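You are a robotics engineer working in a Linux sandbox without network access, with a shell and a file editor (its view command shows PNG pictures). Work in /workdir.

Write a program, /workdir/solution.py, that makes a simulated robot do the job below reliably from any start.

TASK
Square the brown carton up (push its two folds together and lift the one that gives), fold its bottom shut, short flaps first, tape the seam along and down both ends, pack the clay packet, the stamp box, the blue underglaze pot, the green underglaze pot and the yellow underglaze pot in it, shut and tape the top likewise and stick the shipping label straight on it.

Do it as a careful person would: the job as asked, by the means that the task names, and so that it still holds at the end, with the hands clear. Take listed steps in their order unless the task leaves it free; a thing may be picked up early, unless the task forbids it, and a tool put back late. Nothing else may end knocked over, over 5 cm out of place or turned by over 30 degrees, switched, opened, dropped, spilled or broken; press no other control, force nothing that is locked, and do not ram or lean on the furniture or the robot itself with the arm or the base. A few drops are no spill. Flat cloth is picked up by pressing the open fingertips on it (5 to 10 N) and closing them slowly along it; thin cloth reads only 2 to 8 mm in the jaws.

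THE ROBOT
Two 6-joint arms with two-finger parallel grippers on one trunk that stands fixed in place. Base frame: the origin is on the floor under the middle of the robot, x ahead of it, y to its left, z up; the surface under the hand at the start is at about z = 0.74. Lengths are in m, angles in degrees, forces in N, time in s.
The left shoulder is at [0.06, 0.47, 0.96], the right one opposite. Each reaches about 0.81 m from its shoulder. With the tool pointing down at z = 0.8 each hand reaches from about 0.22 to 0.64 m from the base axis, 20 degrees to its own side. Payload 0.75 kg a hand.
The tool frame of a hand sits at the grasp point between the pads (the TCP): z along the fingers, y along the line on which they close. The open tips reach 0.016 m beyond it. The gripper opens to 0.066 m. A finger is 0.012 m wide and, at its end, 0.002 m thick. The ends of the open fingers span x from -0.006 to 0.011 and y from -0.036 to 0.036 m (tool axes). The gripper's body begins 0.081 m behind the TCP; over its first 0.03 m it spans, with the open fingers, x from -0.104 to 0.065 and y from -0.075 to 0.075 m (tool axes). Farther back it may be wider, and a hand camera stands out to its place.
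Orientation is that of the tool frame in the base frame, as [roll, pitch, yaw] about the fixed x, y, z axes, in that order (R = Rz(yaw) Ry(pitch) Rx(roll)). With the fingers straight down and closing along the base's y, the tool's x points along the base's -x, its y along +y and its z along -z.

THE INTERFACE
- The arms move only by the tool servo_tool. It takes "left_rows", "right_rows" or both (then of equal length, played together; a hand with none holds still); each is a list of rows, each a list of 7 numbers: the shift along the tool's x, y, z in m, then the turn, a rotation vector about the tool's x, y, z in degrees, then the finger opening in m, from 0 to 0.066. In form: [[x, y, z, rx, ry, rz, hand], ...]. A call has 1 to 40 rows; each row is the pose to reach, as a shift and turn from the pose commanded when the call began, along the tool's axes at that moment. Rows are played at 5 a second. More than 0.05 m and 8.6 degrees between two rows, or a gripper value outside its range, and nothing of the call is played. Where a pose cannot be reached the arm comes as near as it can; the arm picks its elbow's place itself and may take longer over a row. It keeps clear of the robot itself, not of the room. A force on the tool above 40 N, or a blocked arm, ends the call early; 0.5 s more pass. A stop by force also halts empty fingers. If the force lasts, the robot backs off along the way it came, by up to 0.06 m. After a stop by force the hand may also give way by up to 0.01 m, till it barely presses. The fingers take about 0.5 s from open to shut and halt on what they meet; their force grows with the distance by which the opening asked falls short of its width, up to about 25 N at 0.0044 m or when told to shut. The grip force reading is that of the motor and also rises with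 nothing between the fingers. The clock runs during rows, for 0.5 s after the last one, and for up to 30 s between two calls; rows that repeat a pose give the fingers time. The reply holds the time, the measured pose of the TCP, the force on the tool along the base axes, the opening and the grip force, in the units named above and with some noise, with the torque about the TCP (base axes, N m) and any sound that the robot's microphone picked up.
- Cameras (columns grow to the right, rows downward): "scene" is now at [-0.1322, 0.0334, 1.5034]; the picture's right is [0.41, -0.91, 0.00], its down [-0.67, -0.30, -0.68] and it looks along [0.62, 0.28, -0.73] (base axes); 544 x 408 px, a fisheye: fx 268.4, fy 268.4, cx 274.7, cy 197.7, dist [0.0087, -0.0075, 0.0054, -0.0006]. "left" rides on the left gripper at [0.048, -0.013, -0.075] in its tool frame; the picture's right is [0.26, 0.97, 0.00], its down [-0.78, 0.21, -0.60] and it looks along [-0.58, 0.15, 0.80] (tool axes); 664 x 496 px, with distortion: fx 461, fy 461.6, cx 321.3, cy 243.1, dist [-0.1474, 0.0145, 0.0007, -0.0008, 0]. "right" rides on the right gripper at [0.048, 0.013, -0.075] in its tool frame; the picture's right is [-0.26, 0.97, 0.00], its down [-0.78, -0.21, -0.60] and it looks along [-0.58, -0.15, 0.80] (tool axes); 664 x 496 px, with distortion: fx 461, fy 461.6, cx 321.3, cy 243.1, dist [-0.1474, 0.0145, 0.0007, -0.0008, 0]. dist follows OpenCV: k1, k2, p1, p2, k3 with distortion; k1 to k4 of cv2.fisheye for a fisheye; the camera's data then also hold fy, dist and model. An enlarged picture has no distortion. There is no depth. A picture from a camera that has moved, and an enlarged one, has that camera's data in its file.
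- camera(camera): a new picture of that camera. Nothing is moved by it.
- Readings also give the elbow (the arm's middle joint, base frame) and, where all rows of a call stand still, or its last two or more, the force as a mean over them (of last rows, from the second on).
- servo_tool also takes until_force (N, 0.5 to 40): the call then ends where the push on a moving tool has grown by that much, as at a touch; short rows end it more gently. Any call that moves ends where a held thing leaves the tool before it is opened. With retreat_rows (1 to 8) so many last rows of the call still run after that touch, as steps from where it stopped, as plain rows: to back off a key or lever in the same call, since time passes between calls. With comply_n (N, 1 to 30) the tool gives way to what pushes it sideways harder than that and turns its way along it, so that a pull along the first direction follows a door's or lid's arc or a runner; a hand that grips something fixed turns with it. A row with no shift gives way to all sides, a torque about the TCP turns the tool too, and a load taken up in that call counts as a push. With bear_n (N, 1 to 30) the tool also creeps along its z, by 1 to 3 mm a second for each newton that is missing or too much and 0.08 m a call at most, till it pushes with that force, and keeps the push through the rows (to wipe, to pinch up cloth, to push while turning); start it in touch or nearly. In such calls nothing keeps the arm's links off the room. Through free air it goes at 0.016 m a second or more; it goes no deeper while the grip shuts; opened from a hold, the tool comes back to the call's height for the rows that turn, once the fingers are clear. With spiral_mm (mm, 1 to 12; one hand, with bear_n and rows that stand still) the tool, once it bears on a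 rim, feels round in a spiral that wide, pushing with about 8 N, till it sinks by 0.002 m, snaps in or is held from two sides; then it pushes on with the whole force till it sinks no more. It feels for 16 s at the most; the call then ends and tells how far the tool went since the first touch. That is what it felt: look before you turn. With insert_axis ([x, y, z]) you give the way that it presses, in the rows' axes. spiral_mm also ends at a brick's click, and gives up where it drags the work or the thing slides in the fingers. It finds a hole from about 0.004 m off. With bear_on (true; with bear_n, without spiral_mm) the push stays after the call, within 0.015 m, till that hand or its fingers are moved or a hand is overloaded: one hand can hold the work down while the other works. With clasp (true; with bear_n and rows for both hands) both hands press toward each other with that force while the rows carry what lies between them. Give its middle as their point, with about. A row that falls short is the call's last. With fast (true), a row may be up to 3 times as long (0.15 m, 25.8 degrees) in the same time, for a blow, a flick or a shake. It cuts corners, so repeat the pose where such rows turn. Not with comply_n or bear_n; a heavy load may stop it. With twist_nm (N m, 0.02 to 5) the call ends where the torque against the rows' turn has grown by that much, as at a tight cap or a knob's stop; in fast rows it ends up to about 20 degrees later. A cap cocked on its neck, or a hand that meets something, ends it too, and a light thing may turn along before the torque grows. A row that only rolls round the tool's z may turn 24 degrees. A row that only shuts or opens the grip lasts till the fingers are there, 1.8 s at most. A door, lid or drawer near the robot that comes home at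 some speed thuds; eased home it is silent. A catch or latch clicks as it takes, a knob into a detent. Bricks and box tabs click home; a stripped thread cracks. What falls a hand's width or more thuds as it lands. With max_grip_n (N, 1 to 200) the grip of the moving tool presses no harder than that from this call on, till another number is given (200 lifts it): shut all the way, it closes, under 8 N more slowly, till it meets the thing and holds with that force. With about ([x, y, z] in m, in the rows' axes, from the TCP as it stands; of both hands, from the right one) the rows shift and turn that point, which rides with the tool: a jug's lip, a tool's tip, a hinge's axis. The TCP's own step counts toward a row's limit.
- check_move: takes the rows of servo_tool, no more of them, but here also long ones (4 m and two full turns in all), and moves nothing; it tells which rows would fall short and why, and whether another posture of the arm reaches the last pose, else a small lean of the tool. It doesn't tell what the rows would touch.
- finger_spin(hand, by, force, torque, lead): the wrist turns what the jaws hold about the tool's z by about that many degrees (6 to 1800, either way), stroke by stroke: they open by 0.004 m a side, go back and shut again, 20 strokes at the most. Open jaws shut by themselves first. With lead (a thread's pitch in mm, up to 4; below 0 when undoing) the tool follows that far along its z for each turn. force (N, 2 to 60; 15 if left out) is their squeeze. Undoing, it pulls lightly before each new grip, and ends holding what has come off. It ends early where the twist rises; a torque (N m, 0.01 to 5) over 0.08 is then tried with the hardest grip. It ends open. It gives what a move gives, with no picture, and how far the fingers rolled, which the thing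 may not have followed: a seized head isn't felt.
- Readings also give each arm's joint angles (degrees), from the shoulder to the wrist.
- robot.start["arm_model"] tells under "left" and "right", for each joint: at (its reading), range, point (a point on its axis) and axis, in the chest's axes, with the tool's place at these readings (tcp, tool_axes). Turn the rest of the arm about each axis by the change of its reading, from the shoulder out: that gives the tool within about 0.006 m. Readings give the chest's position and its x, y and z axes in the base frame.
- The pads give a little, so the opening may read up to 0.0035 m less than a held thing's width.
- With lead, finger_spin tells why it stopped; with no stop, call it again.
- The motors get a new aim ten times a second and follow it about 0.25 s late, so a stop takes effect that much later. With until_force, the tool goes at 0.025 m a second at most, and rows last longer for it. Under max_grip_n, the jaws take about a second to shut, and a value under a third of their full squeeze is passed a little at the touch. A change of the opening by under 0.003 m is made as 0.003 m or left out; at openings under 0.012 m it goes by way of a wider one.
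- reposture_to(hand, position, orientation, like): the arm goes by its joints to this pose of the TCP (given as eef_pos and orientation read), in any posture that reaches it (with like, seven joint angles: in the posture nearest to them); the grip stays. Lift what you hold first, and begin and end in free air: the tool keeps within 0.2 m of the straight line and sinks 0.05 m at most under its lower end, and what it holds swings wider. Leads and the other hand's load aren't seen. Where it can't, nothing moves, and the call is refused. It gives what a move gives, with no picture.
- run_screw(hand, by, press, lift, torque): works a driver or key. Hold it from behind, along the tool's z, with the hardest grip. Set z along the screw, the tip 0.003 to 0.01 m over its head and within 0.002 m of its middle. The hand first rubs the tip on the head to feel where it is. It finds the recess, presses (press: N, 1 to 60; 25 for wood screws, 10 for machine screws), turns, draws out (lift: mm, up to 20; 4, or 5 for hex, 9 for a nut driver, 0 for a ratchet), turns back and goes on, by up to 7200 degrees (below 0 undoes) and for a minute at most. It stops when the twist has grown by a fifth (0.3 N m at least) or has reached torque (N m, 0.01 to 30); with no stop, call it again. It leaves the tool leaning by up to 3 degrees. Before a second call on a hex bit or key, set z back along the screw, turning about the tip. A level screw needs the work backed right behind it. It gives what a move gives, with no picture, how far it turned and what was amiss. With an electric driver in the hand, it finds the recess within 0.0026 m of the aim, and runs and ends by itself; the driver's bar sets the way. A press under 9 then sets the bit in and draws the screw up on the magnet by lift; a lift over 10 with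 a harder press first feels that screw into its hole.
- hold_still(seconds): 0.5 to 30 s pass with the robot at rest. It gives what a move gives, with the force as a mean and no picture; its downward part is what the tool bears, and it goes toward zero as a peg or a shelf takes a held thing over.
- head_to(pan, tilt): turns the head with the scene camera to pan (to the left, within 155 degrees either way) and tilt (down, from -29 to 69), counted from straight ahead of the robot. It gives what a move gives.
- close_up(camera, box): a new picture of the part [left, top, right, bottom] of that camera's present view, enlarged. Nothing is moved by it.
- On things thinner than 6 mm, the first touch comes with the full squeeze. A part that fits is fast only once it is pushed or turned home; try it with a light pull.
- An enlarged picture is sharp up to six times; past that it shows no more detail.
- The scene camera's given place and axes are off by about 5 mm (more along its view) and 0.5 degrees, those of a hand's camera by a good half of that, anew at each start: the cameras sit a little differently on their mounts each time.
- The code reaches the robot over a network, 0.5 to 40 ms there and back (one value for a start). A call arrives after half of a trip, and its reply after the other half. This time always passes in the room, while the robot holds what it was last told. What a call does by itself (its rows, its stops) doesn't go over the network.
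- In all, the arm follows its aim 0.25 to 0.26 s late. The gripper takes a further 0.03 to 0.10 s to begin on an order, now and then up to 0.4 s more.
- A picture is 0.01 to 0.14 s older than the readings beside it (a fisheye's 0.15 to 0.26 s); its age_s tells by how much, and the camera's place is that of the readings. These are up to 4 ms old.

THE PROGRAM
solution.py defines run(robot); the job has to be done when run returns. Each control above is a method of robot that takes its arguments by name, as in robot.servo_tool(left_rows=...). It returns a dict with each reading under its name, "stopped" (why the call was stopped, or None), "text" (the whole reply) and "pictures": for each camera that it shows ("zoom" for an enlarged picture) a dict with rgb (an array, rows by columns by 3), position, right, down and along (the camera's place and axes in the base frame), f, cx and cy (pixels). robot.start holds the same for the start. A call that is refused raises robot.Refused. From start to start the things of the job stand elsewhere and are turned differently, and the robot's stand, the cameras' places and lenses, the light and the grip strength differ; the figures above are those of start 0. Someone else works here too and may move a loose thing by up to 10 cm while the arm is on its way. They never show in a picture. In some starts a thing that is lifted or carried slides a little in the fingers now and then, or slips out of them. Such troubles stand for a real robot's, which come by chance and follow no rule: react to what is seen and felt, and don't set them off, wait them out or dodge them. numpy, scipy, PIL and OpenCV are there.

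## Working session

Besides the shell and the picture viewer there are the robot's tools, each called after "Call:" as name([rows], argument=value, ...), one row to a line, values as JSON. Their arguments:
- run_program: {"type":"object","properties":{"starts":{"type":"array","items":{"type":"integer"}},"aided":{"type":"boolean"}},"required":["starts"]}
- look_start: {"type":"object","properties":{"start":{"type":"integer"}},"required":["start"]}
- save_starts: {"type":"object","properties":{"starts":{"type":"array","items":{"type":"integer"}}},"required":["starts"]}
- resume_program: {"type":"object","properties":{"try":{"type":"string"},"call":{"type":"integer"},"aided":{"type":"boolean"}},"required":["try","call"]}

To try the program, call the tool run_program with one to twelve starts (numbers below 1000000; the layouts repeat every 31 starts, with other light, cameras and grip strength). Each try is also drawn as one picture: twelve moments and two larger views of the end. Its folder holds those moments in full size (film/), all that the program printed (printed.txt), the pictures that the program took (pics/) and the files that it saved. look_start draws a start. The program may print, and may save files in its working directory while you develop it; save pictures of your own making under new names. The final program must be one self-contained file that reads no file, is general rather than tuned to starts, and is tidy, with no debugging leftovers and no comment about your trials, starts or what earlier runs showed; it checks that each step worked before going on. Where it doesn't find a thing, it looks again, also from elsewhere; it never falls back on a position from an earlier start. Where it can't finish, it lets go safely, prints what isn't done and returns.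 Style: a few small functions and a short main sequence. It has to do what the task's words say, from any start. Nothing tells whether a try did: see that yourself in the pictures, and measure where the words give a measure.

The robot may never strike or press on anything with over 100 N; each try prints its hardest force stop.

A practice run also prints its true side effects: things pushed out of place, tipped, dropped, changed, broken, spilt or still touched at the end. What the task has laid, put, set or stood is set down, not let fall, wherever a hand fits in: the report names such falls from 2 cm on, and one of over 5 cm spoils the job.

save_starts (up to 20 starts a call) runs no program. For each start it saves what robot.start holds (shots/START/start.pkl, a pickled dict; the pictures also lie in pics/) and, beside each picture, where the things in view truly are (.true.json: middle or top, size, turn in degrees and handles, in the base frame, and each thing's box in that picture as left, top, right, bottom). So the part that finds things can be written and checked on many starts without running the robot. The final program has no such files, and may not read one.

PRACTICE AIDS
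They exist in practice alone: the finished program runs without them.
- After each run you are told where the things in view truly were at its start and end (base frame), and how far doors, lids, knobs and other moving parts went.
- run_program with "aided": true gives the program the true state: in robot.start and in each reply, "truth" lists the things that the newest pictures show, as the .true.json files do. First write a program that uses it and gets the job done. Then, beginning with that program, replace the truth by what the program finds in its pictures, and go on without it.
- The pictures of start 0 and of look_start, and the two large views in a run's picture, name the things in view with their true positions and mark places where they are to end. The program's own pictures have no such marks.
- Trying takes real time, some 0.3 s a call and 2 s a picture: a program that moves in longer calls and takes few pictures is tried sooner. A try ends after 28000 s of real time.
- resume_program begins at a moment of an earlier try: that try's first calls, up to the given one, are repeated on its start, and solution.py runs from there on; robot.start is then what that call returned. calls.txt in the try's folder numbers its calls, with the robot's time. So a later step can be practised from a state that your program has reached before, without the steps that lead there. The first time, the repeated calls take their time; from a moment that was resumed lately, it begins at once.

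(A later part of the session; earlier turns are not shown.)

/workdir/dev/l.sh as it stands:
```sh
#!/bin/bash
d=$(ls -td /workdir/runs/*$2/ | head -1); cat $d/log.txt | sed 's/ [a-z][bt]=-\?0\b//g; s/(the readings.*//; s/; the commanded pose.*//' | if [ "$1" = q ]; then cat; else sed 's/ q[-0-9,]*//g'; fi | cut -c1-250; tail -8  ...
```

Call:
run_program(starts=[21,17,11,18,20], aided=true)

```text
start 21: the program ran to its end; ended at 159 s after 88 calls; force stops 1, the hardest at 48 N; side effects: set stamps is still touched; picture: runs/068_start21/film.png
truly, at the start (base frame, m): brown carton middle [0.469, -0.26, 0.742], turned -88.0 degrees; clay packet middle [0.362, 0.066, 0.759], turned 47.0 degrees; brown carton inside top [0.419, -0.262, 0.818], turned -88.0 degrees; stamp box middle [0.623, -0.131, 0.756], turned 47.0 degrees; blue underglaze pot middle [0.469, -0.029, 0.763], turned -80.0 degrees; green underglaze pot middle [0.464, 0.092, 0.763], turned -90.0 degrees; yellow underglaze pot middle [0.319, -0.051, 0.763], turned 22.0 degrees; shipping label middle [0.553, 0.03, 0.815], turned -86.0 degrees; brown carton back wall middle [0.474, -0.41, 0.751], turned to 178.0 degrees (shut 90.0, open 0.0); brown carton back bottom flap middle [0.381, -0.414, 0.751], turned to 0.0 degrees (shut 90.0, open 0.0); brown carton back top flap middle [0.568, -0.407, 0.751], turned to 0.0 degrees (shut 90.0, open 0.0); brown carton left wall middle [0.467, -0.225, 0.748], turned to 2.0 degrees (shut 90.0, open 0.0); brown carton front bottom flap middle [0.375, -0.264, 0.742], turned to 0.0 degrees (shut 90.0, open 0.0); brown carton left bottom flap middle [0.377, -0.229, 0.748], turned to 0.0 degrees (shut 90.0, open 0.0); brown carton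 front top flap middle [0.562, -0.257, 0.742], turned to 0.0 degrees (shut 90.0, open 0.0); brown carton left top flap middle [0.557, -0.222, 0.748], turned to 0.0 degrees (shut 90.0, open 0.0)
truly, at the end (base frame, m): clay packet middle [0.274, 0.543, 0.759], turned 94.0 degrees; brown carton inside top [0.419, -0.262, 0.818], turned -88.0 degrees; stamp box middle [0.279, 0.45, 0.802], turned 95.0 degrees; blue underglaze pot middle [0.355, 0.456, 0.763], turned -152.0 degrees; yellow underglaze pot middle [0.275, 0.456, 0.763], turned -22.0 degrees; shipping label middle [0.553, 0.03, 0.815], turned -86.0 degrees; middle mould piece middle [0.435, 0.464, 0.779], turned -98.0 degrees; red wedge middle [0.425, 0.586, 0.797], turned -90.0 degrees; middle mould piece middle [0.5, 0.379, 0.779], turned -85.0 degrees; pressure block middle [0.545, 0.465, 0.775], turned -86.0 degrees; funnel stand middle [0.425, 0.683, 0.751], turned -90.0 degrees; slip funnel middle [0.425, 0.729, 0.769], turned -90.0 degrees; brown carton back bottom flap middle [0.381, -0.414, 0.751], turned to 0.0 degrees (shut 90.0, open 0.0); slip funnel middle [0.425, 0.775, 0.769], turned -90.0 degrees; brown carton back wall middle [0.474, -0.41, 0.751], turned to 178.0 degrees (shut 90.0, open 0.0); brown carton front bottom flap middle [0.375, -0.264, 0.742], turned to 0.0 degrees (shut 90.0, open 0.0)
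truly, parts that move: brown carton back wall turns from 90 (shut) to 0 (open) degrees: 178 at the start, 178 to 178 on the way, 178 at the end; brown carton back bottom flap turns from 90 (shut) to 0 (open) degrees: 0 at the start, 0 to 0 on the way, 0 at the end; brown carton back top flap turns from 90 (shut) to 0 (open) degrees: 0 at the start, 0 to 0 on the way, 0 at the end; brown carton left wall turns from 90 (shut) to 0 (open) degrees: 2 at the start, 2 to 2 on the way, 2 at the end; brown carton front bottom flap turns from 90 (shut) to 0 (open) degrees: 0 at the start, 0 to 0 on the way, 0 at the end; brown carton left bottom flap turns from 90 (shut) to 0 (open) degrees: 0 at the start, 0 to 0 on the way, 0 at the end; brown carton front top flap turns from 90 (shut) to 0 (open) degrees: 0 at the start, 0 to 0 on the way, 0 at the end; brown carton left top flap turns from 90 (shut) to 0 (open) degrees: 0 at the start, 0 to 0 on the way, 0 at the end

start 17: the program ran to its end; ended at 144 s after 90 calls; force stops 0; side effects: none; picture: runs/068_start17/film.png
truly, at the start (base frame, m): brown carton middle [0.391, -0.22, 0.742], turned -6.0 degrees; clay packet middle [0.441, 0.175, 0.759], turned -16.0 degrees; brown carton inside top [0.386, -0.269, 0.818], turned -6.0 degrees; stamp box middle [0.529, -0.044, 0.756], turned 66.0 degrees; blue underglaze pot middle [0.357, 0.107, 0.763], turned -150.0 degrees; green underglaze pot middle [0.403, 0.012, 0.763], turned 137.0 degrees; yellow underglaze pot middle [0.298, -0.005, 0.763], turned 21.0 degrees; shipping label middle [0.595, 0.135, 0.815], turned -84.0 degrees; brown carton left wall middle [0.356, -0.216, 0.748], turned to 2.0 degrees (shut 90.0, open 0.0); brown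 carton left top flap middle [0.366, -0.127, 0.748], turned to 0.0 degrees (shut 90.0, open 0.0); brown carton front top flap middle [0.401, -0.127, 0.742], turned to 0.0 degrees (shut 90.0, open 0.0); brown carton left bottom flap middle [0.347, -0.306, 0.748], turned to 0.0 degrees (shut 90.0, open 0.0); brown carton front bottom flap middle [0.381, -0.313, 0.742], turned to 0.0 degrees (shut 90.0, open 0.0); brown carton back wall middle [0.54, -0.236, 0.751], turned to 178.0 degrees (shut 90.0, open 0.0); brown carton back top flap middle [0.55, -0.143, 0.751], turned to 0.0 degrees (shut 90.0, open 0.0); brown carton back bottom flap middle [0.53, -0.329, 0.751], turned to 0.0 degrees (shut 90.0, open 0.0)
truly, at the end (base frame, m): clay packet middle [0.274, 0.551, 0.805], turned 93.0 degrees; brown carton inside top [0.386, -0.269, 0.818], turned -6.0 degrees; stamp box middle [0.358, 0.441, 0.756], turned -6.0 degrees; blue underglaze pot middle [0.282, 0.554, 0.763], turned -142.0 degrees; green underglaze pot middle [0.283, 0.448, 0.763], turned 134.0 degrees; yellow underglaze pot middle [0.363, 0.54, 0.763], turned 20.0 degrees; shipping label middle [0.595, 0.135, 0.815], turned -84.0 degrees; middle mould piece middle [0.435, 0.563, 0.779], turned -98.0 degrees; red tape gun middle [0.441, -0.559, 0.769], turned 15.0 degrees; middle mould piece middle [0.5, 0.478, 0.779], turned -85.0 degrees; brown carton left bottom flap middle [0.347, -0.306, 0.748], turned to 0.0 degrees (shut 90.0, open 0.0); red wedge middle [0.425, 0.686, 0.797], turned -90.0 degrees; brown carton front bottom flap middle [0.381, -0.313, 0.742], turned to 0.0 degrees (shut 90.0, open 0.0); pressure block middle [0.545, 0.565, 0.775], turned -86.0 degrees; brown carton left wall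 middle [0.356, -0.216, 0.748], turned to 2.0 degrees (shut 90.0, open 0.0); brown carton back bottom flap middle [0.53, -0.329, 0.751], turned to 0.0 degrees (shut 90.0, open 0.0)
truly, parts that move: brown carton left wall turns from 90 (shut) to 0 (open) degrees: 2 at the start, 2 to 2 on the way, 2 at the end; brown carton left top flap turns from 90 (shut) to 0 (open) degrees: 0 at the start, 0 to 0 on the way, 0 at the end; brown carton front top flap turns from 90 (shut) to 0 (open) degrees: 0 at the start, 0 to 0 on the way, 0 at the end; brown carton left bottom flap turns from 90 (shut) to 0 (open) degrees: 0 at the start, 0 to 0 on the way, 0 at the end; brown carton front bottom flap turns from 90 (shut) to 0 (open) degrees: 0 at the start, 0 to 0 on the way, 0 at the end; brown carton back wall turns from 90 (shut) to 0 (open) degrees: 178 at the start, 178 to 178 on the way, 178 at the end; brown carton back top flap turns from 90 (shut) to 0 (open) degrees: 0 at the start, 0 to 0 on the way, 0 at the end; brown carton back bottom flap turns from 90 (shut) to 0 (open) degrees: 0 at the start, 0 to 0 on the way, 0 at the end

start 11: the program ran to its end; ended at 125 s after 80 calls; force stops 0; side effects: none; picture: runs/068_start11/film.png
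truly, at the start (base frame, m): brown carton middle [0.428, -0.102, 0.742], turned -63.0 degrees; clay packet middle [0.41, 0.199, 0.759], turned -79.0 degrees; brown carton inside top [0.384, -0.125, 0.818], turned -63.0 degrees; stamp box middle [0.604, 0.063, 0.756], turned -74.0 degrees; blue underglaze pot middle [0.321, 0.207, 0.763], turned -107.0 degrees; green underglaze pot middle [0.281, 0.053, 0.763], turned -88.0 degrees; yellow underglaze pot middle [0.401, 0.116, 0.763], turned 140.0 degrees; shipping label middle [0.539, 0.187, 0.815], turned -85.0 degrees; brown carton left bottom flap middle [0.332, -0.112, 0.748], turned to 0.0 degrees (shut 90.0, open 0.0); brown carton front bottom flap middle [0.345, -0.145, 0.742], turned to 0.0 degrees (shut 90.0, open 0.0); brown carton left wall middle [0.412, -0.071, 0.748], turned to 2.0 degrees (shut 90.0, open 0.0); label feeder middle [0.564, 0.19, 0.777], turned -85.0 degrees; brown carton left top flap middle [0.492, -0.029, 0.748], turned to 0.0 degrees (shut 90.0, open 0.0); brown carton back bottom flap middle [0.414, -0.278, 0.751], turned to 0.0 degrees (shut 90.0, open 0.0); brown carton front top flap middle [0.512, -0.059, 0.742], turned to 0.0 degrees (shut 90.0, open 0.0); brown carton back wall middle [0.497, -0.235, 0.751], turned to 178.0 degrees (shut 90.0, open 0.0)
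truly, at the end (base frame, m): brown carton middle [0.428, -0.102, 0.742], turned -63.0 degrees; clay packet middle [0.274, 0.541, 0.805], turned -88.0 degrees; brown carton inside top [0.384, -0.125, 0.818], turned -63.0 degrees; stamp box middle [0.365, 0.429, 0.756], turned -180.0 degrees; blue underglaze pot middle [0.278, 0.544, 0.763], turned -105.0 degrees; green underglaze pot middle [0.356, 0.543, 0.763], turned -88.0 degrees; yellow underglaze pot middle [0.276, 0.449, 0.763], turned 139.0 degrees; shipping label middle [0.539, 0.187, 0.815], turned -85.0 degrees; middle mould piece middle [0.435, 0.563, 0.779], turned -98.0 degrees; middle mould piece middle [0.5, 0.478, 0.779], turned -85.0 degrees; red wedge middle [0.425, 0.686, 0.797], turned -90.0 degrees; red tape gun middle [0.497, -0.557, 0.769], turned -8.0 degrees; brown carton back bottom flap middle [0.414, -0.278, 0.751], turned to 0.0 degrees (shut 90.0, open 0.0); pressure block middle [0.545, 0.565, 0.775], turned -86.0 degrees; slip funnel middle [0.425, 0.737, 0.769], turned -90.0 degrees
truly, parts that move: brown carton left bottom flap turns from 90 (shut) to 0 (open) degrees: 0 at the start, 0 to 0 on the way, 0 at the end; brown carton front bottom flap turns from 90 (shut) to 0 (open) degrees: 0 at the start, 0 to 0 on the way, 0 at the end; brown carton left wall turns from 90 (shut) to 0 (open) degrees: 2 at the start, 2 to 2 on the way, 2 at the end; brown carton left top flap turns from 90 (shut) to 0 (open) degrees: 0 at the start, 0 to 0 on the way, 0 at the end; brown carton back bottom flap turns from 90 (shut) to 0 (open) degrees: 0 at the start, 0 to 0 on the way, 0 at the end; brown carton front top flap turns from 90 (shut) to 0 (open) degrees: 0 at the start, 0 to 0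 on the way, 0 at the end; brown carton back wall turns from 90 (shut) to 0 (open) degrees: 178 at the start, 178 to 178 on the way, 178 at the end; brown carton back top flap turns from 90 (shut) to 0 (open) degrees: 0 at the start, 0 to 0 on the way, 0 at the end

start 18: the program ran to its end; ended at 182 s after 105 calls; force stops 0; side effects: none; picture: runs/068_start18/film.png
truly, at the start (base frame, m): brown carton middle [0.464, -0.216, 0.742], turned -69.0 degrees; clay packet middle [0.341, 0.159, 0.759], turned 143.0 degrees; brown carton inside top [0.417, -0.234, 0.818], turned -69.0 degrees; stamp box middle [0.636, -0.091, 0.756], turned 164.0 degrees; blue underglaze pot middle [0.477, 0.08, 0.763], turned -40.0 degrees; green underglaze pot middle [0.531, 0.206, 0.763], turned -95.0 degrees; yellow underglaze pot middle [0.515, -0.021, 0.763], turned 131.0 degrees; shipping label middle [0.633, 0.088, 0.815], turned -90.0 degrees; red wedge middle [0.475, 0.636, 0.797], turned -90.0 degrees; slip funnel middle [0.475, 0.687, 0.769], turned -90.0 degrees; slip funnel middle [0.475, 0.733, 0.769], turned -90.0 degrees; slip funnel middle [0.475, 0.779, 0.769], turned -90.0 degrees; funnel stand middle [0.475, 0.732, 0.751], turned -90.0 degrees; slip funnel middle [0.475, 0.825, 0.769], turned -90.0 degrees; middle mould piece middle [0.485, 0.513, 0.779], turned -98.0 degrees; brown carton left bottom flap middle [0.367, -0.215, 0.748], turned to 0.0 degrees (shut 90.0, open 0.0)
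truly, at the end (base frame, m): brown carton middle [0.397, -0.056, 0.742], turned -87.0 degrees; clay packet middle [0.272, 0.54, 0.759], turned -92.0 degrees; brown carton inside top [0.348, -0.058, 0.819], turned -87.0 degrees; stamp box middle [0.273, 0.45, 0.756], turned -93.0 degrees; blue underglaze pot middle [0.415, 0.541, 0.763], turned -41.0 degrees; green underglaze pot middle [0.354, 0.54, 0.763], turned -97.0 degrees; yellow underglaze pot middle [0.358, 0.356, 0.763], turned 160.0 degrees; shipping label middle [0.633, 0.088, 0.815], turned -90.0 degrees; middle mould piece middle [0.485, 0.513, 0.779], turned -98.0 degrees; red wedge middle [0.475, 0.636, 0.797], turned -90.0 degrees; middle mould piece middle [0.55, 0.428, 0.779], turned -85.0 degrees; brown carton right bottom flap middle [0.316, -0.245, 0.744], turned to -0.1 degrees (shut 90.0, open 0.0); red tape gun middle [0.49, -0.635, 0.769], turned -1.0 degrees; brown carton back bottom flap middle [0.311, -0.21, 0.751], turned to 0.5 degrees (shut 90.0, open 0.0); brown carton right wall middle [0.406, -0.241, 0.744], turned to 2.0 degrees (shut 90.0, open 0.0); slip funnel middle [0.475, 0.687, 0.769], turned -90.0 degrees
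truly, parts that move: brown carton left bottom flap turns from 90 (shut) to 0 (open) degrees: 0 at the start, 0 to 0 on the way, 0 at the end; brown carton front bottom flap turns from 90 (shut) to 0 (open) degrees: 0 at the start, 0 to 0.2 on the way, 0.2 at the end; brown carton left wall turns from 90 (shut) to 0 (open) degrees: 2 at the start, 2 to 2 on the way, 2 at the end; brown carton back bottom flap turns from 90 (shut) to 0 (open) degrees: 0 at the start, 0 to 0.6 on the way, 0.5 at the end; brown carton back wall turns from 90 (shut) to 0 (open) degrees: 178 at the start, 178 to 178 on the way, 178 at the end; brown carton left top flap turns from 90 (shut) to 0 (open) degrees: 0 at the start, 0 to 0 on the way, 0 at the end; brown carton front top flap turns from 90 (shut) to 0 (open) degrees: 0 at the start, 0 to 0.1 on the way, 0.1 at the end; brown carton back top flap turns from 90 (shut) to 0 (open) degrees: 0 at the start, 0 to 0 on the way, 0 at the end

start 20: the program ran to its end; ended at 142 s after 94 calls; force stops 0; side effects: none; picture: runs/068_start20/film.png
truly, at the start (base frame, m): clay packet middle [0.383, 0.138, 0.759], turned -95.0 degrees; brown carton inside top [0.254, -0.195, 0.818], turned -85.0 degrees; stamp box middle [0.445, 0.024, 0.756], turned 112.0 degrees; blue underglaze pot middle [0.277, 0.11, 0.763], turned 5.0 degrees; green underglaze pot middle [0.341, 0.037, 0.763], turned -67.0 degrees; yellow underglaze pot middle [0.493, -0.101, 0.763], turned 43.0 degrees; shipping label middle [0.545, 0.101, 0.815], turned -92.0 degrees; brown carton left wall middle [0.3, -0.155, 0.748], turned to 2.0 degrees (shut 90.0, open 0.0); brown carton front top flap middle [0.397, -0.182, 0.742],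 turned to 0.0 degrees (shut 90.0, open 0.0); brown carton left top flap middle [0.39, -0.147, 0.748], turned to 0.0 degrees (shut 90.0, open 0.0); brown carton back wall middle [0.316, -0.34, 0.751], turned to 178.0 degrees (shut 90.0, open 0.0); brown carton back top flap middle [0.409, -0.331, 0.751], turned to 0.0 degrees (shut 90.0, open 0.0); brown carton left bottom flap middle [0.21, -0.163, 0.748], turned to 0.0 degrees (shut 90.0, open 0.0); brown carton back bottom flap middle [0.223, -0.348, 0.751], turned to 0.0 degrees (shut 90.0, open 0.0); label feeder middle [0.571, 0.1, 0.777], turned -92.0 degrees; leaflet middle [0.713, -0.191, 0.873], turned -91.0 degrees
truly, at the end (base frame, m): clay packet middle [0.276, 0.538, 0.805], turned -87.0 degrees; brown carton inside top [0.254, -0.195, 0.818], turned -85.0 degrees; stamp box middle [0.356, 0.452, 0.756], turned 93.0 degrees; blue underglaze pot middle [0.281, 0.54, 0.763], turned 6.0 degrees; green underglaze pot middle [0.277, 0.45, 0.763], turned -66.0 degrees; yellow underglaze pot middle [0.279, 0.364, 0.763], turned 44.0 degrees; shipping label middle [0.545, 0.101, 0.815], turned -92.0 degrees; middle mould piece middle [0.385, 0.563, 0.779], turned -98.0 degrees; middle mould piece middle [0.45, 0.478, 0.779], turned -85.0 degrees; brown carton back wall middle [0.316, -0.34, 0.751], turned to 178.0 degrees (shut 90.0, open 0.0); brown carton back bottom flap middle [0.223, -0.348, 0.751], turned to 0.0 degrees (shut 90.0, open 0.0); red wedge middle [0.375, 0.686, 0.797], turned -90.0 degrees; red tape gun middle [0.449, -0.578, 0.769], turned 27.0 degrees; brown carton back top flap middle [0.409, -0.331, 0.751], turned to 0.0 degrees (shut 90.0, open 0.0); pressure block middle [0.495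, 0.565, 0.775], turned -86.0 degrees; slip funnel middle [0.375, 0.737, 0.769], turned -90.0 degrees
truly, parts that move: brown carton left wall turns from 90 (shut) to 0 (open) degrees: 2 at the start, 2 to 2 on the way, 2 at the end; brown carton front top flap turns from 90 (shut) to 0 (open) degrees: 0 at the start, 0 to 0 on the way, 0 at the end; brown carton left top flap turns from 90 (shut) to 0 (open) degrees: 0 at the start, 0 to 0 on the way, 0 at the end; brown carton back wall turns from 90 (shut) to 0 (open) degrees: 178 at the start, 178 to 178 on the way, 178 at the end; brown carton back top flap turns from 90 (shut) to 0 (open) degrees: 0 at the start, 0 to 0 on the way, 0 at the end; brown carton left bottom flap turns from 90 (shut) to 0 (open) degrees: 0 at the start, 0 to 0 on the way, 0 at the end; brown carton back bottom flap turns from 90 (shut) to 0 (open) degrees: 0 at the start, 0 to 0 on the way, 0 at the end; brown carton front bottom flap turns from 90 (shut) to 0 (open) degrees: 0 at the start, 0 to 0 on the way, 0 at the end
```

```bash
cd /workdir && for s in 21 17 18; do echo "== $s"; cat runs/068_start$s/log.txt | sed 's/ q[-0-9,]*//g' | cut -c1-230; done
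```

```text
== 21
244,188 ('stamp box', '623,-132', 47) ('clay packet', '364,66', 48) ('yellow pot', '319,-51', 0) ('blue pot', '469,-30', 0) ('green pot', '465,91', 0) ('gun', '388,-657', -10) ('flat', '474,-337', -88) ('label', '554,29', 3)
   seen clay packet (0, 0, 0) ('-1,3,0', -5, np.float64(0.67))
   grip clay packet 0.0517
   down L p274,541,770 e-1,1,1 r0,0,0 f-2,2,10 w52 |
   seen green pot (-90, 0, 0) ('0,3,0', 0, np.float64(0.71))
   grip green pot 0.0393
   down L p355,540,777 e0,0,1 r0,0,0 f1,1,1 w39 |
   seen yellow pot (-90, -5, 0) None
   seen yellow pot (45, -25, 0) ('-1,4,0', 0, np.float64(0.77))
   grip yellow pot 0.0406
   down L p277,451,780 e2,1,4 r0,-1,0 f-1,2,16 w41 |
   seen blue pot (75, -25, 0) ('0,2,0', 0, np.float64(0.74))
   grip blue pot 0.0408
   down L p356,450,779 e1,0,3 r0,0,0 f-2,2,14 w39 |
   seen stamp box (0, -25, -16) ('3,9,0', -1, np.float64(0.74))
   ! no IK 69 right 3 626,-123,771 d 0.594
   ! no IK 70 right 0 626,-123,771 d 0.594
   grip stamp box 0.053
   down R p295,102,780 e1,2,11 r0,0,0 f-3,-8,8 w53 |
   seen stamp box (0, 0, 0) ('0,3,0', -6, np.float64(0.61))
   grip stamp box 0.0489
   ! 88 stopped in row 5 (left hand): the force on the tool passed its limit at 48 N (the readings are from after the stop); the commanded pose is now the measured one
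88 L p280,450,802 e0,0,0 r0,0,0 f-2,0,6 w49 |
FAILURE an arm met something on its way [('main', 1231), ('clear_the_table', 1114), ('shift', 1100), ('fly', 253)]
== 17
240,288 ('stamp box', '530,-45', 66) ('clay packet', '442,173', -16) ('yellow pot', '300,-5', 0) ('blue pot', '358,107', 0) ('green pot', '404,12', 0) ('gun', '356,-599', 15) ('flat', '467,-229', -7) ('label', '595,133', 6)
   seen blue pot (-90, 0, 0) ('-7,4,0', 0, np.float64(0.8))
   grip blue pot 0.0386
   down L p275,542,778 e0,2,2 r0,0,0 f-2,0,11 w39 |
   seen clay packet (0, 0, 0) ('-3,5,0', 5, np.float64(0.5))
   grip clay packet 0.0518
   down L p276,540,769 e1,0,0 r0,0,0 f1,0,20 w45 |
   seen yellow pot (-90, 0, 0) ('-7,4,0', 0, np.float64(0.75))
   grip yellow pot 0.0389
   down L p356,541,778 e1,1,2 r0,0,0 f-1,1,5 w39 |
   seen green pot (-90, 0, 0) ('-6,4,0', 0, np.float64(0.66))
   grip green pot 0.0386
   down L p276,450,777 e1,0,1 r0,0,0 f1,0,1 w39 |
   seen stamp box (0, -40, 4) ('-16,16,0', 5, np.float64(0.54))
   seen stamp box (0, -40, 4) ('-3,12,0', 3, np.float64(0.54))
   grip stamp box 0.0497
   down L p368,448,780 e3,-2,11 r-1,0,0 f-11,-4,37 w49 |
FAILURE the blue pot is not to be seen [('main', 1231), ('see_good', 620), ('find', 305)]
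== 18
292,240 ('stamp box', '637,-91', -15) ('clay packet', '343,160', -38) ('yellow pot', '516,-21', 0) ('blue pot', '478,80', 0) ('green pot', '532,206', 0) ('gun', '399,-651', -1) ('flat', '494,-286', -69) ('label', '634,88', 0)
   seen clay packet (0, 0, 0) ('-1,-5,0', 3, np.float64(0.61))
   grip clay packet 0.0518
   down L p275,540,769 e0,0,0 r0,0,0 f0,0,6 w52 |
   seen green pot (-90, 0, 0) ('0,2,0', 0, np.float64(0.75))
   grip green pot 0.0393
   down L p356,541,776 e1,1,0 r0,0,0 f0,0,0 w39 |
   seen blue pot (-90, 0, 0) ('-1,1,0', 0, np.float64(0.79))
   grip blue pot 0.0393
   down L p415,542,776 e0,1,0 r0,0,0 f1,1,1 w39 |
   seen yellow pot (60, -30, 0) ('4,2,0', 0, np.float64(0.81))
   grip yellow pot 0.0389
   down L p355,362,775 e0,2,-1 r0,0,0 f-1,1,4 w39 |
   seen stamp box (-16, -40, 0) ('-11,2,0', 3, np.float64(0.54))
   grip stamp box 0.0518
   down R p344,163,773 e2,3,4 r1,-1,0 f-3,-6,2 w52 |
   seen stamp box (0, 0, 0) ('-2,-5,0', 2, np.float64(0.79))
   grip stamp box 0.0488
   down L p275,451,769 e0,1,0 r0,0,1 f-2,0,10 w49 |
85 ('st', '1,2,0') ('cl', '1,2,0') ('ye', '-4,6,0') ('bl', '0,2,0') ('gr', '0,3,0')
   slid R p406,-134,768 e16,-14,3 r0,-1,-2 f0,-6,15 w21 |
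97 flat 401,-124,740 -48
   slid L p390,31,766 e0,1,1 r0,0,0 f-4,4,14 w20 | R p308,-278,768 e8,-8,3 r0,-1,-1 f6,-3,10 w20 |
104 flat 403,-128,740 -87
```

```bash
cd /workdir && cat runs/021*/log.txt | sed 's/ [a-z][bt]=-\?0\b//g; s/ q[-0-9,]*//g' | cut -c1-200 | head -70; cat runs/040*/log.txt | sed 's/ [a-z][bt]=-\?0\b//g; s/ q[-0-9,]*//g' | cut -c1-200 | head -8
```

```text
7 L p428,78,758 e-1,0,1 r1,0,-1 f-4,23,8 w0 | R p431,-305,760 e2,-1,-1 r0,0,0 f-3,-20,3 w40 |
8 L p439,-36,758 e10,6,3 r0,0,1 f-4,10,4 w0 | R p429,-294,903 e0,-1,0 r0,0,0 f-1,-3,0 w40 |
   T bw=96 lw=84 ('437,-157,743', -93.0, 1) ('388,-156,820', -93.0, None)
9 R p429,-289,904 e0,-1,0 r0,0,0 f-3,-4,6 w40 |
   T bw=93 lw=87 ('437,-159,743', -93.0, 1) ('387,-157,820', -93.0, None)
   ! no IK left
10 L p434,-85,942 e5,36,4 r-1,0,0 f-4,8,3 w0 |
   T bw=55 ft=1 lw=125 ('436,-162,834', -99.0, 56) ('383,-221,879', -99.0, None)
   ! no IK left
11 L p437,-87,942 e8,33,34 r-3,-1,1 f-1,7,21 w0 |
   T bw=54 ft=1 lw=126 ('439,-163,835', -100.0, 57) ('384,-222,878', -100.0, None)
13 R p433,-262,931 e4,-10,0 r0,0,-1 f-6,-7,2 w40 |
   T bw=55 lw=125 rw=125 ('445,-179,818', -94.0, 44) ('391,-228,873', -94.0, None)
14 R p434,-257,931 e5,-5,20 r2,-1,-2 f-6,-12,36 w41 |
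   T bw=54 lw=126 rw=126 ('448,-177,817', -97.0, 44) ('393,-224,873', -97.0, None)
   ! no IK left
   ! 15 heard: thud
15 L p430,134,1002 e1,34,-6 r-1,0,0 f5,-4,2 w0 |
   T bw=104 ft=1 rw=76 ('447,-142,742', -97.0, 0) ('397,-136,818', -97.0, None)
16 R p429,-146,866 e0,-2,-2 r0,1,-1 f-5,-4,6 w40 |
   T bw=45 fb=1 lw=135 rw=135 ('431,-172,742', -96.0, 0) ('382,-167,818', -96.0, None)
18 R p426,-249,912 e-3,3,0 r0,0,0 f3,2,4 w40 |
   T bw=87 fb=1 ft=1 rw=93 ('436,-178,742', -94.0, 0) ('386,-175,818', -94.0, None)
19 R p428,-260,929 e-1,-1,-2 r0,0,0 f1,1,-3 w40 |
   T bw=96 ft=1 lw=84 rw=84 ('436,-178,742', -94.0, 0) ('386,-175,818', -94.0, None)
20 R p427,-264,930 e-2,-1,-1 r0,0,0 f5,1,-1 w40 |
21 R p427,-249,912 e-2,3,0 r1,0,0 f-2,-2,12 w40 |
   T bw=90 fb=1 lw=90 rw=90 ('436,-178,742', -94.0, 0) ('386,-175,818', -94.0, None)
22 R p439,-129,866 e10,-2,18 r1,-1,-1 f-6,-8,22 w40 |
   T bw=45 fb=1 lw=135 rw=135 ('440,-164,742', -95.0, 0) ('390,-160,818', -95.0, None)
24 R p426,-250,912 e-3,2,0 r0,0,0 f2,2,4 w40 |
   T bw=88 ft=1 lw=92 rw=92 ('433,-186,742', -93.0, 0) ('383,-183,818', -93.0, None)
25 R p428,-260,930 e-1,0,-1 r0,0,0 f0,0,-4 w40 |
   T bw=93 ft=1 lw=87 rw=87 ('433,-186,742', -93.0, 0) ('383,-183,818', -93.0, None)
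26 R p429,-255,931 e0,-1,0 r0,0,0 f-4,-2,-1 w40 |
27 R p426,-250,912 e-3,2,0 r1,0,-1 f-1,-1,14 w40 |
   T bw=90 ft=1 lw=90 rw=90 ('433,-186,742', -93.0, 0) ('383,-183,818', -93.0, None)
28 R p448,-114,867 e19,0,40 r3,-2,-2 f-10,-12,35 w40 |
   T bw=45 fb=1 lw=135 rw=135 ('448,-156,742', -94.0, 0) ('399,-152,818', -94.0, None)
   ! 30 stopped in row 1 (right hand): the force on the tool passed its limit at 40 N (the readings are from after the stop); the commanded pose is now the measured one
30 R p448,-113,867 e0,0,0 r0,0,0 f1,0,2 w40 |
   T bw=45 fb=1 lw=135 rw=135 ('449,-155,742', -94.0, 0) ('399,-151,818', -94.0, None)
31 R p429,-260,933 e0,-1,2 r0,0,0 f5,1,-1 w40 |
   T bw=90 fb=1 lw=90 rw=90 ('446,-168,742', -94.0, 0) ('396,-164,818', -94.0, None)
32 R p429,-247,935 e0,0,3 r0,0,0 f-3,-1,1 w40 |
33 R p424,-249,912 e-5,3,0 r0,0,0 f4,0,8 w40 |
   T bw=90 fb=1 lw=90 rw=90 ('446,-168,742', -94.0, 0) ('396,-164,818', -94.0, None)
   ! 34 stopped in row 17 (right hand): the force on the tool passed its limit at 41 N (the readings are from after the stop); the commanded pose is now the measured one
34 R p449,-106,867 e0,0,0 r0,0,0 f4,2,1 w40 |
   T bw=45 fb=1 lw=135 rw=135 ('464,-131,742', -95.0, 0) ('415,-126,818', -95.0, None)
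36 R p425,-255,912 e-4,-3,1 r0,0,0 f3,1,1 w40 |
   T bw=91 fb=1 lw=89 rw=89 ('444,-171,742', -93.0, 0) ('394,-169,818', -93.0, None)
37 R p427,-264,933 e-2,-4,2 r0,0,0 f0,1,-2 w40 |
   T bw=91 fb=1 lw=89 rw=89 ('444,-171,742', -93.0, 0) ('394,-169,818', -93.0, None)
38 R p427,-254,935 e-2,-4,4 r0,0,0 f-4,-1,0 w40 |
39 R p424,-254,912 e-6,-1,1 r1,1,0 f1,0,9 w40 |
   T bw=90 fb=1 lw=90 rw=90 ('444,-171,742', -93.0, 0) ('394,-169,818', -93.0, None)
   T bb=-19 bw=81 fb=1 lw=99 rw=99 ('285,-192,807', -48.0, 24) ('277,-203,898', -48.0, None)
   T bb=8 bw=84 fb=1 ft=1 lb=-1 lw=96 rw=96 ('353,-134,871', -42.0, 90) ('404,-76,921', -42.0, None)
54 L p324,2,1066 e3,-5,-5 r1,0,0 f-5,9,-4 w60 | R p492,-152,1071 e-1,0,1 r0,0,0 f-7,-4,-4 w60 |
55 L p321,4,994 e1,-2,-4 r0,0,0 f5,-8,1 w60 | R p496,-151,998 e1,-1,0 r0,0,0 f-7,-5,-3 w60 |
   ! 56 stopped in row 16 (left hand): the held thing left the tool; the commanded pose is now the measured one
56 L p333,-29,929 e0,0,0 r0,0,0 f1,-4,5 w14 | R p499,-156,926 e0,0,0 r0,0,0 f-3,-2,1 w14 |
   T bb=8 bw=118 fb=2 lb=-1 lw=62 rb=-1 rw=62 ('356,-141,871', -24.0, 90) ('388,-71,921', -24.0, None)
59 L p330,-6,1062 e-6,0,-3 r1,0,-1 f-1,1,-5 w13 | R p483,-144,1063 e4,-5,-2 r0,0,-1 f2,-1,-2 w13 |
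```

```bash
cd /workdir && cat runs/066*/log.txt | sed 's/ [a-z][bt]=-\?0\b//g; s/ q[-0-9,]*//g' | cut -c1-160 | head -70; cat dev/x10_ok.py
```

```text
straighten 20 20
-70,0,50 100 true -64,5,50 be 102 read -70,2,51 w 0.0217 l:109,-1,-57
-160,0,50 104 true -163,-1,48 be 104 read -164,0,50 w 0.0217 l:109,-1,-57
-160,0,-40 108 true -164,5,-44 be 108 read -161,4,-39 w 0.0217 l:109,-1,-57
-154,0,-40 108 true -136,2,-47 be 110 read -133,4,-42 w 0.0217 l:109,-1,-57
-148,0,-40 108 true -131,3,-46 be 111 read -129,4,-42 w 0.0217 l:109,-1,-57
-142,0,-40 108 true -127,3,-46 be 111 read -127,4,-43 w 0.0217 l:109,-1,-57
-136,0,-40 108 true -128,3,-46 be 110 read -127,4,-42 w 0.0217 l:109,-1,-57
-130,0,-40 108 true -128,4,-47 be 109 read -126,4,-41 w 0.0217 l:109,-1,-57
-124,0,-40 108 true -128,4,-48 be 108 read -124,4,-42 w 0.0217 l:109,-1,-57
   ! 321 heard: rip
-118,0,-40 108 true -128,3,-49 be 108 read -122,4,-42 w 0.0219 l:109,-1,-57
   ! 322 heard: rip
-122,0,-15 108 true -128,10,-28 be 107 read -118,2,-20 w 0.0222 l:109,-1,-57
-122,0,-8 108 true -128,8,-21 be 106 read -117,1,-12 w 0.0222 l:109,-1,-57
   ! 324 heard: rip
-122,0,-1 108 true -127,10,-14 be 107 read -117,1,-5 w 0.0222 l:109,-1,-57
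-122,0,6 108 true -128,12,-8 be 107 read -117,2,2 w 0.0222 l:109,-1,-57
-122,0,13 108 true -126,14,2 be 107 read -117,3,11 w 0.0224 l:109,-1,-57
   ! 327 heard: rip
-122,0,20 108 true -116,14,14 be 108 read -106,3,22 w 0.0224 l:109,-1,-57
-91,0,22 106 true -111,11,15 be 104 read -104,4,21 w 0.0222 l:109,-1,-57
-91,0,21 106 true -112,11,14 be 104 read -109,5,19 w 0.0219 l:109,-1,-57
-91,0,19 106 true -111,10,15 be 104 read -110,5,18 w 0.0219 l:109,-1,-57
straighten 5 10
   ! 333 heard: rip, rip, rip
9,0,19 82 true 26,-1,13 be 86 read 12,3,18 w 0.0217 l:109,-1,-57
9,0,18 82 true 27,-4,13 be 86 read 12,3,18 w 0.0217 l:109,-1,-57
straighten -7 -4
   ! 338 heard: rip, rip
54,0,18 62 true 64,1,12 be 65 read 53,7,24 w 0.0217 l:109,-1,-57
79,0,18 44 true 74,1,13 be 45 read 72,7,24 w 0.0217 l:109,-1,-57
89,0,18 30 true 86,-23,12 be 29 read 86,6,19 w 0.0217 l:109,-1,-57
89,0,19 30 true 86,-20,11 be 29 read 86,5,19 w 0.0217 l:109,-1,-57
   ! no IK 345 right 0 242,140,1002 d 0.606
96,0,19 30 true 88,-20,11 be 29 read 88,5,18 w 0.0217 l:109,-1,-57
   ! no IK 346 right 0 237,145,1002 d 0.611
103,0,19 30 true 89,-20,11 be 29 read 88,5,18 w 0.0217 l:109,-1,-57
   ! no IK 347 right 0 233,150,1002 d 0.616
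110,0,19 30 true 89,-21,12 be 28 read 89,5,17 w 0.0219 l:109,-1,-57
   ! no IK 348 right 0 228,156,1002 d 0.622
117,0,19 30 true 88,-20,12 be 28 read 89,5,17 w 0.0219 l:109,-1,-57
   ! no IK 349 right 0 224,161,1002 d 0.627
124,0,19 30 true 89,-23,11 be 28 read 90,4,16 w 0.0219 l:109,-1,-57
   ! no IK 350 right 0 219,166,1002 d 0.632
131,0,19 30 true 89,-23,11 be 28 read 90,4,16 w 0.0219 l:109,-1,-57
   ! no IK 351 right 0 214,171,1002 d 0.638
138,0,19 30 true 89,-22,12 be 28 read 91,3,17 w 0.0219 l:109,-1,-57
   ! no IK 352 right 0 210,177,1002 d 0.643
145,0,19 30 true 92,-21,11 be 29 read 91,3,16 w 0.0219 l:109,-1,-57
   ! no IK 353 right 0 205,182,1002 d 0.649
152,0,19 30 true 92,-22,11 be 29 read 92,3,16 w 0.0219 l:109,-1,-57
   ! no IK 354 right 0 201,187,1002 d 0.654
159,0,19 30 true 94,-23,12 be 29 read 93,2,16 w 0.0219 l:109,-1,-57
   ! no IK 355 right 0 196,193,1002 d 0.66
166,0,19 30 true 92,-23,13 be 28 read 93,2,16 w 0.0219 l:109,-1,-57
   ! no IK 356 right 0 191,198,1002 d 0.665
173,0,19 30 true 95,-26,12 be 28 read 96,0,16 w 0.0219 l:109,-1,-57
FAILURE the roller does not come round the edge [('main', 777), ('roll_tape', 597), ('find_edge', 561)]
def main(b):
    L,R=b.arms; b.look(-12,48); box=box_at(vec(.398,-.076,.931),139); b.mem['box']=tuple(box); t=box.t
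    b.quiet=True; rep(b,box,'start')
    def go(tt,z,be,ft,fz,sp=.04): b.move({R:[gw(box,tt,z,be,t*ft+Z*fz,-.004)]},sp); rep(b,box,(tt,z,be))
    go(-.122,-.05,112,6,0); go(-.122,-.0,110,6,1); go(-.122,.02,106,3,1); go(-.116,.032,102,2,1); go(-.106,.032,100,1,0); go(-.106,.018,100,0,-8); b.zoom(box.top-t*.1,.1)
    go(-.085,.018,95,2,-8); go(-.085,.03,95,0,0); go(-.06,.03,90,0,0); go(-.06,.018,90,0,-8); go(-.05,.018,88,2,-8);  go(-.05,.03,88,0,0); go(-.015,.03,85,0,0); go(-.015,.018,85,0,-8); go(0,.018,80,2,-8)
    RL=frame(sloped(heading(-80),50),x=-X)
    b.fly({L:[Way(push=ZERO),Way(L.goal.p+Z*.03+t*.02),Way(L.goal.p+Z*.05+t*.06+box.s*.12),L.touch(box.top+box.s*.2+Z*.05,RL,0)]}); rep(b,box,'left off'); b.zoom(box.top-t*.05,.13)
    go(.05,.018,60,2,-7); go(.09,.018,40,2,-6)
    b.fly({L:L.touch(box.top-t*.02+Z*.04,RL)}); b.move({L:L.touch(box.top-t*.02+Z*.003,RL,0,-Z*12)},.04); rep(b,box,'L')
    go(.11,.02,28,2,-5); go(.118,.018,22,0,-4); go(.124,.012,20,-3,-3); go(.126,0,20,-6,-2); go(.126,-.02,20,-6,-2); go(.126,-.04,20,-6,-2)
    for be in(28,36,44,52): go(.126,-.04,be,-5,0)
    go(.17,-.03,50,0,0); go(.17,.06,70,0,0); b.move({L:[Way(push=ZERO),Way(L.goal.p+Z*.03)]}); b.fly({R:Way(R.goal.p-box.s*.25+Z*.05),L:Way(L.goal.p+Z*.1+Y*.15,push=ZERO)}); b.zoom(box.top,.17); b.zoom(box.top+t*.11,.1); b.angles()
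```

```bash
cd /workdir && python3 dev/m.py 066 3 520 zoom
```

```text
/workdir/runs/066_start22 6
```

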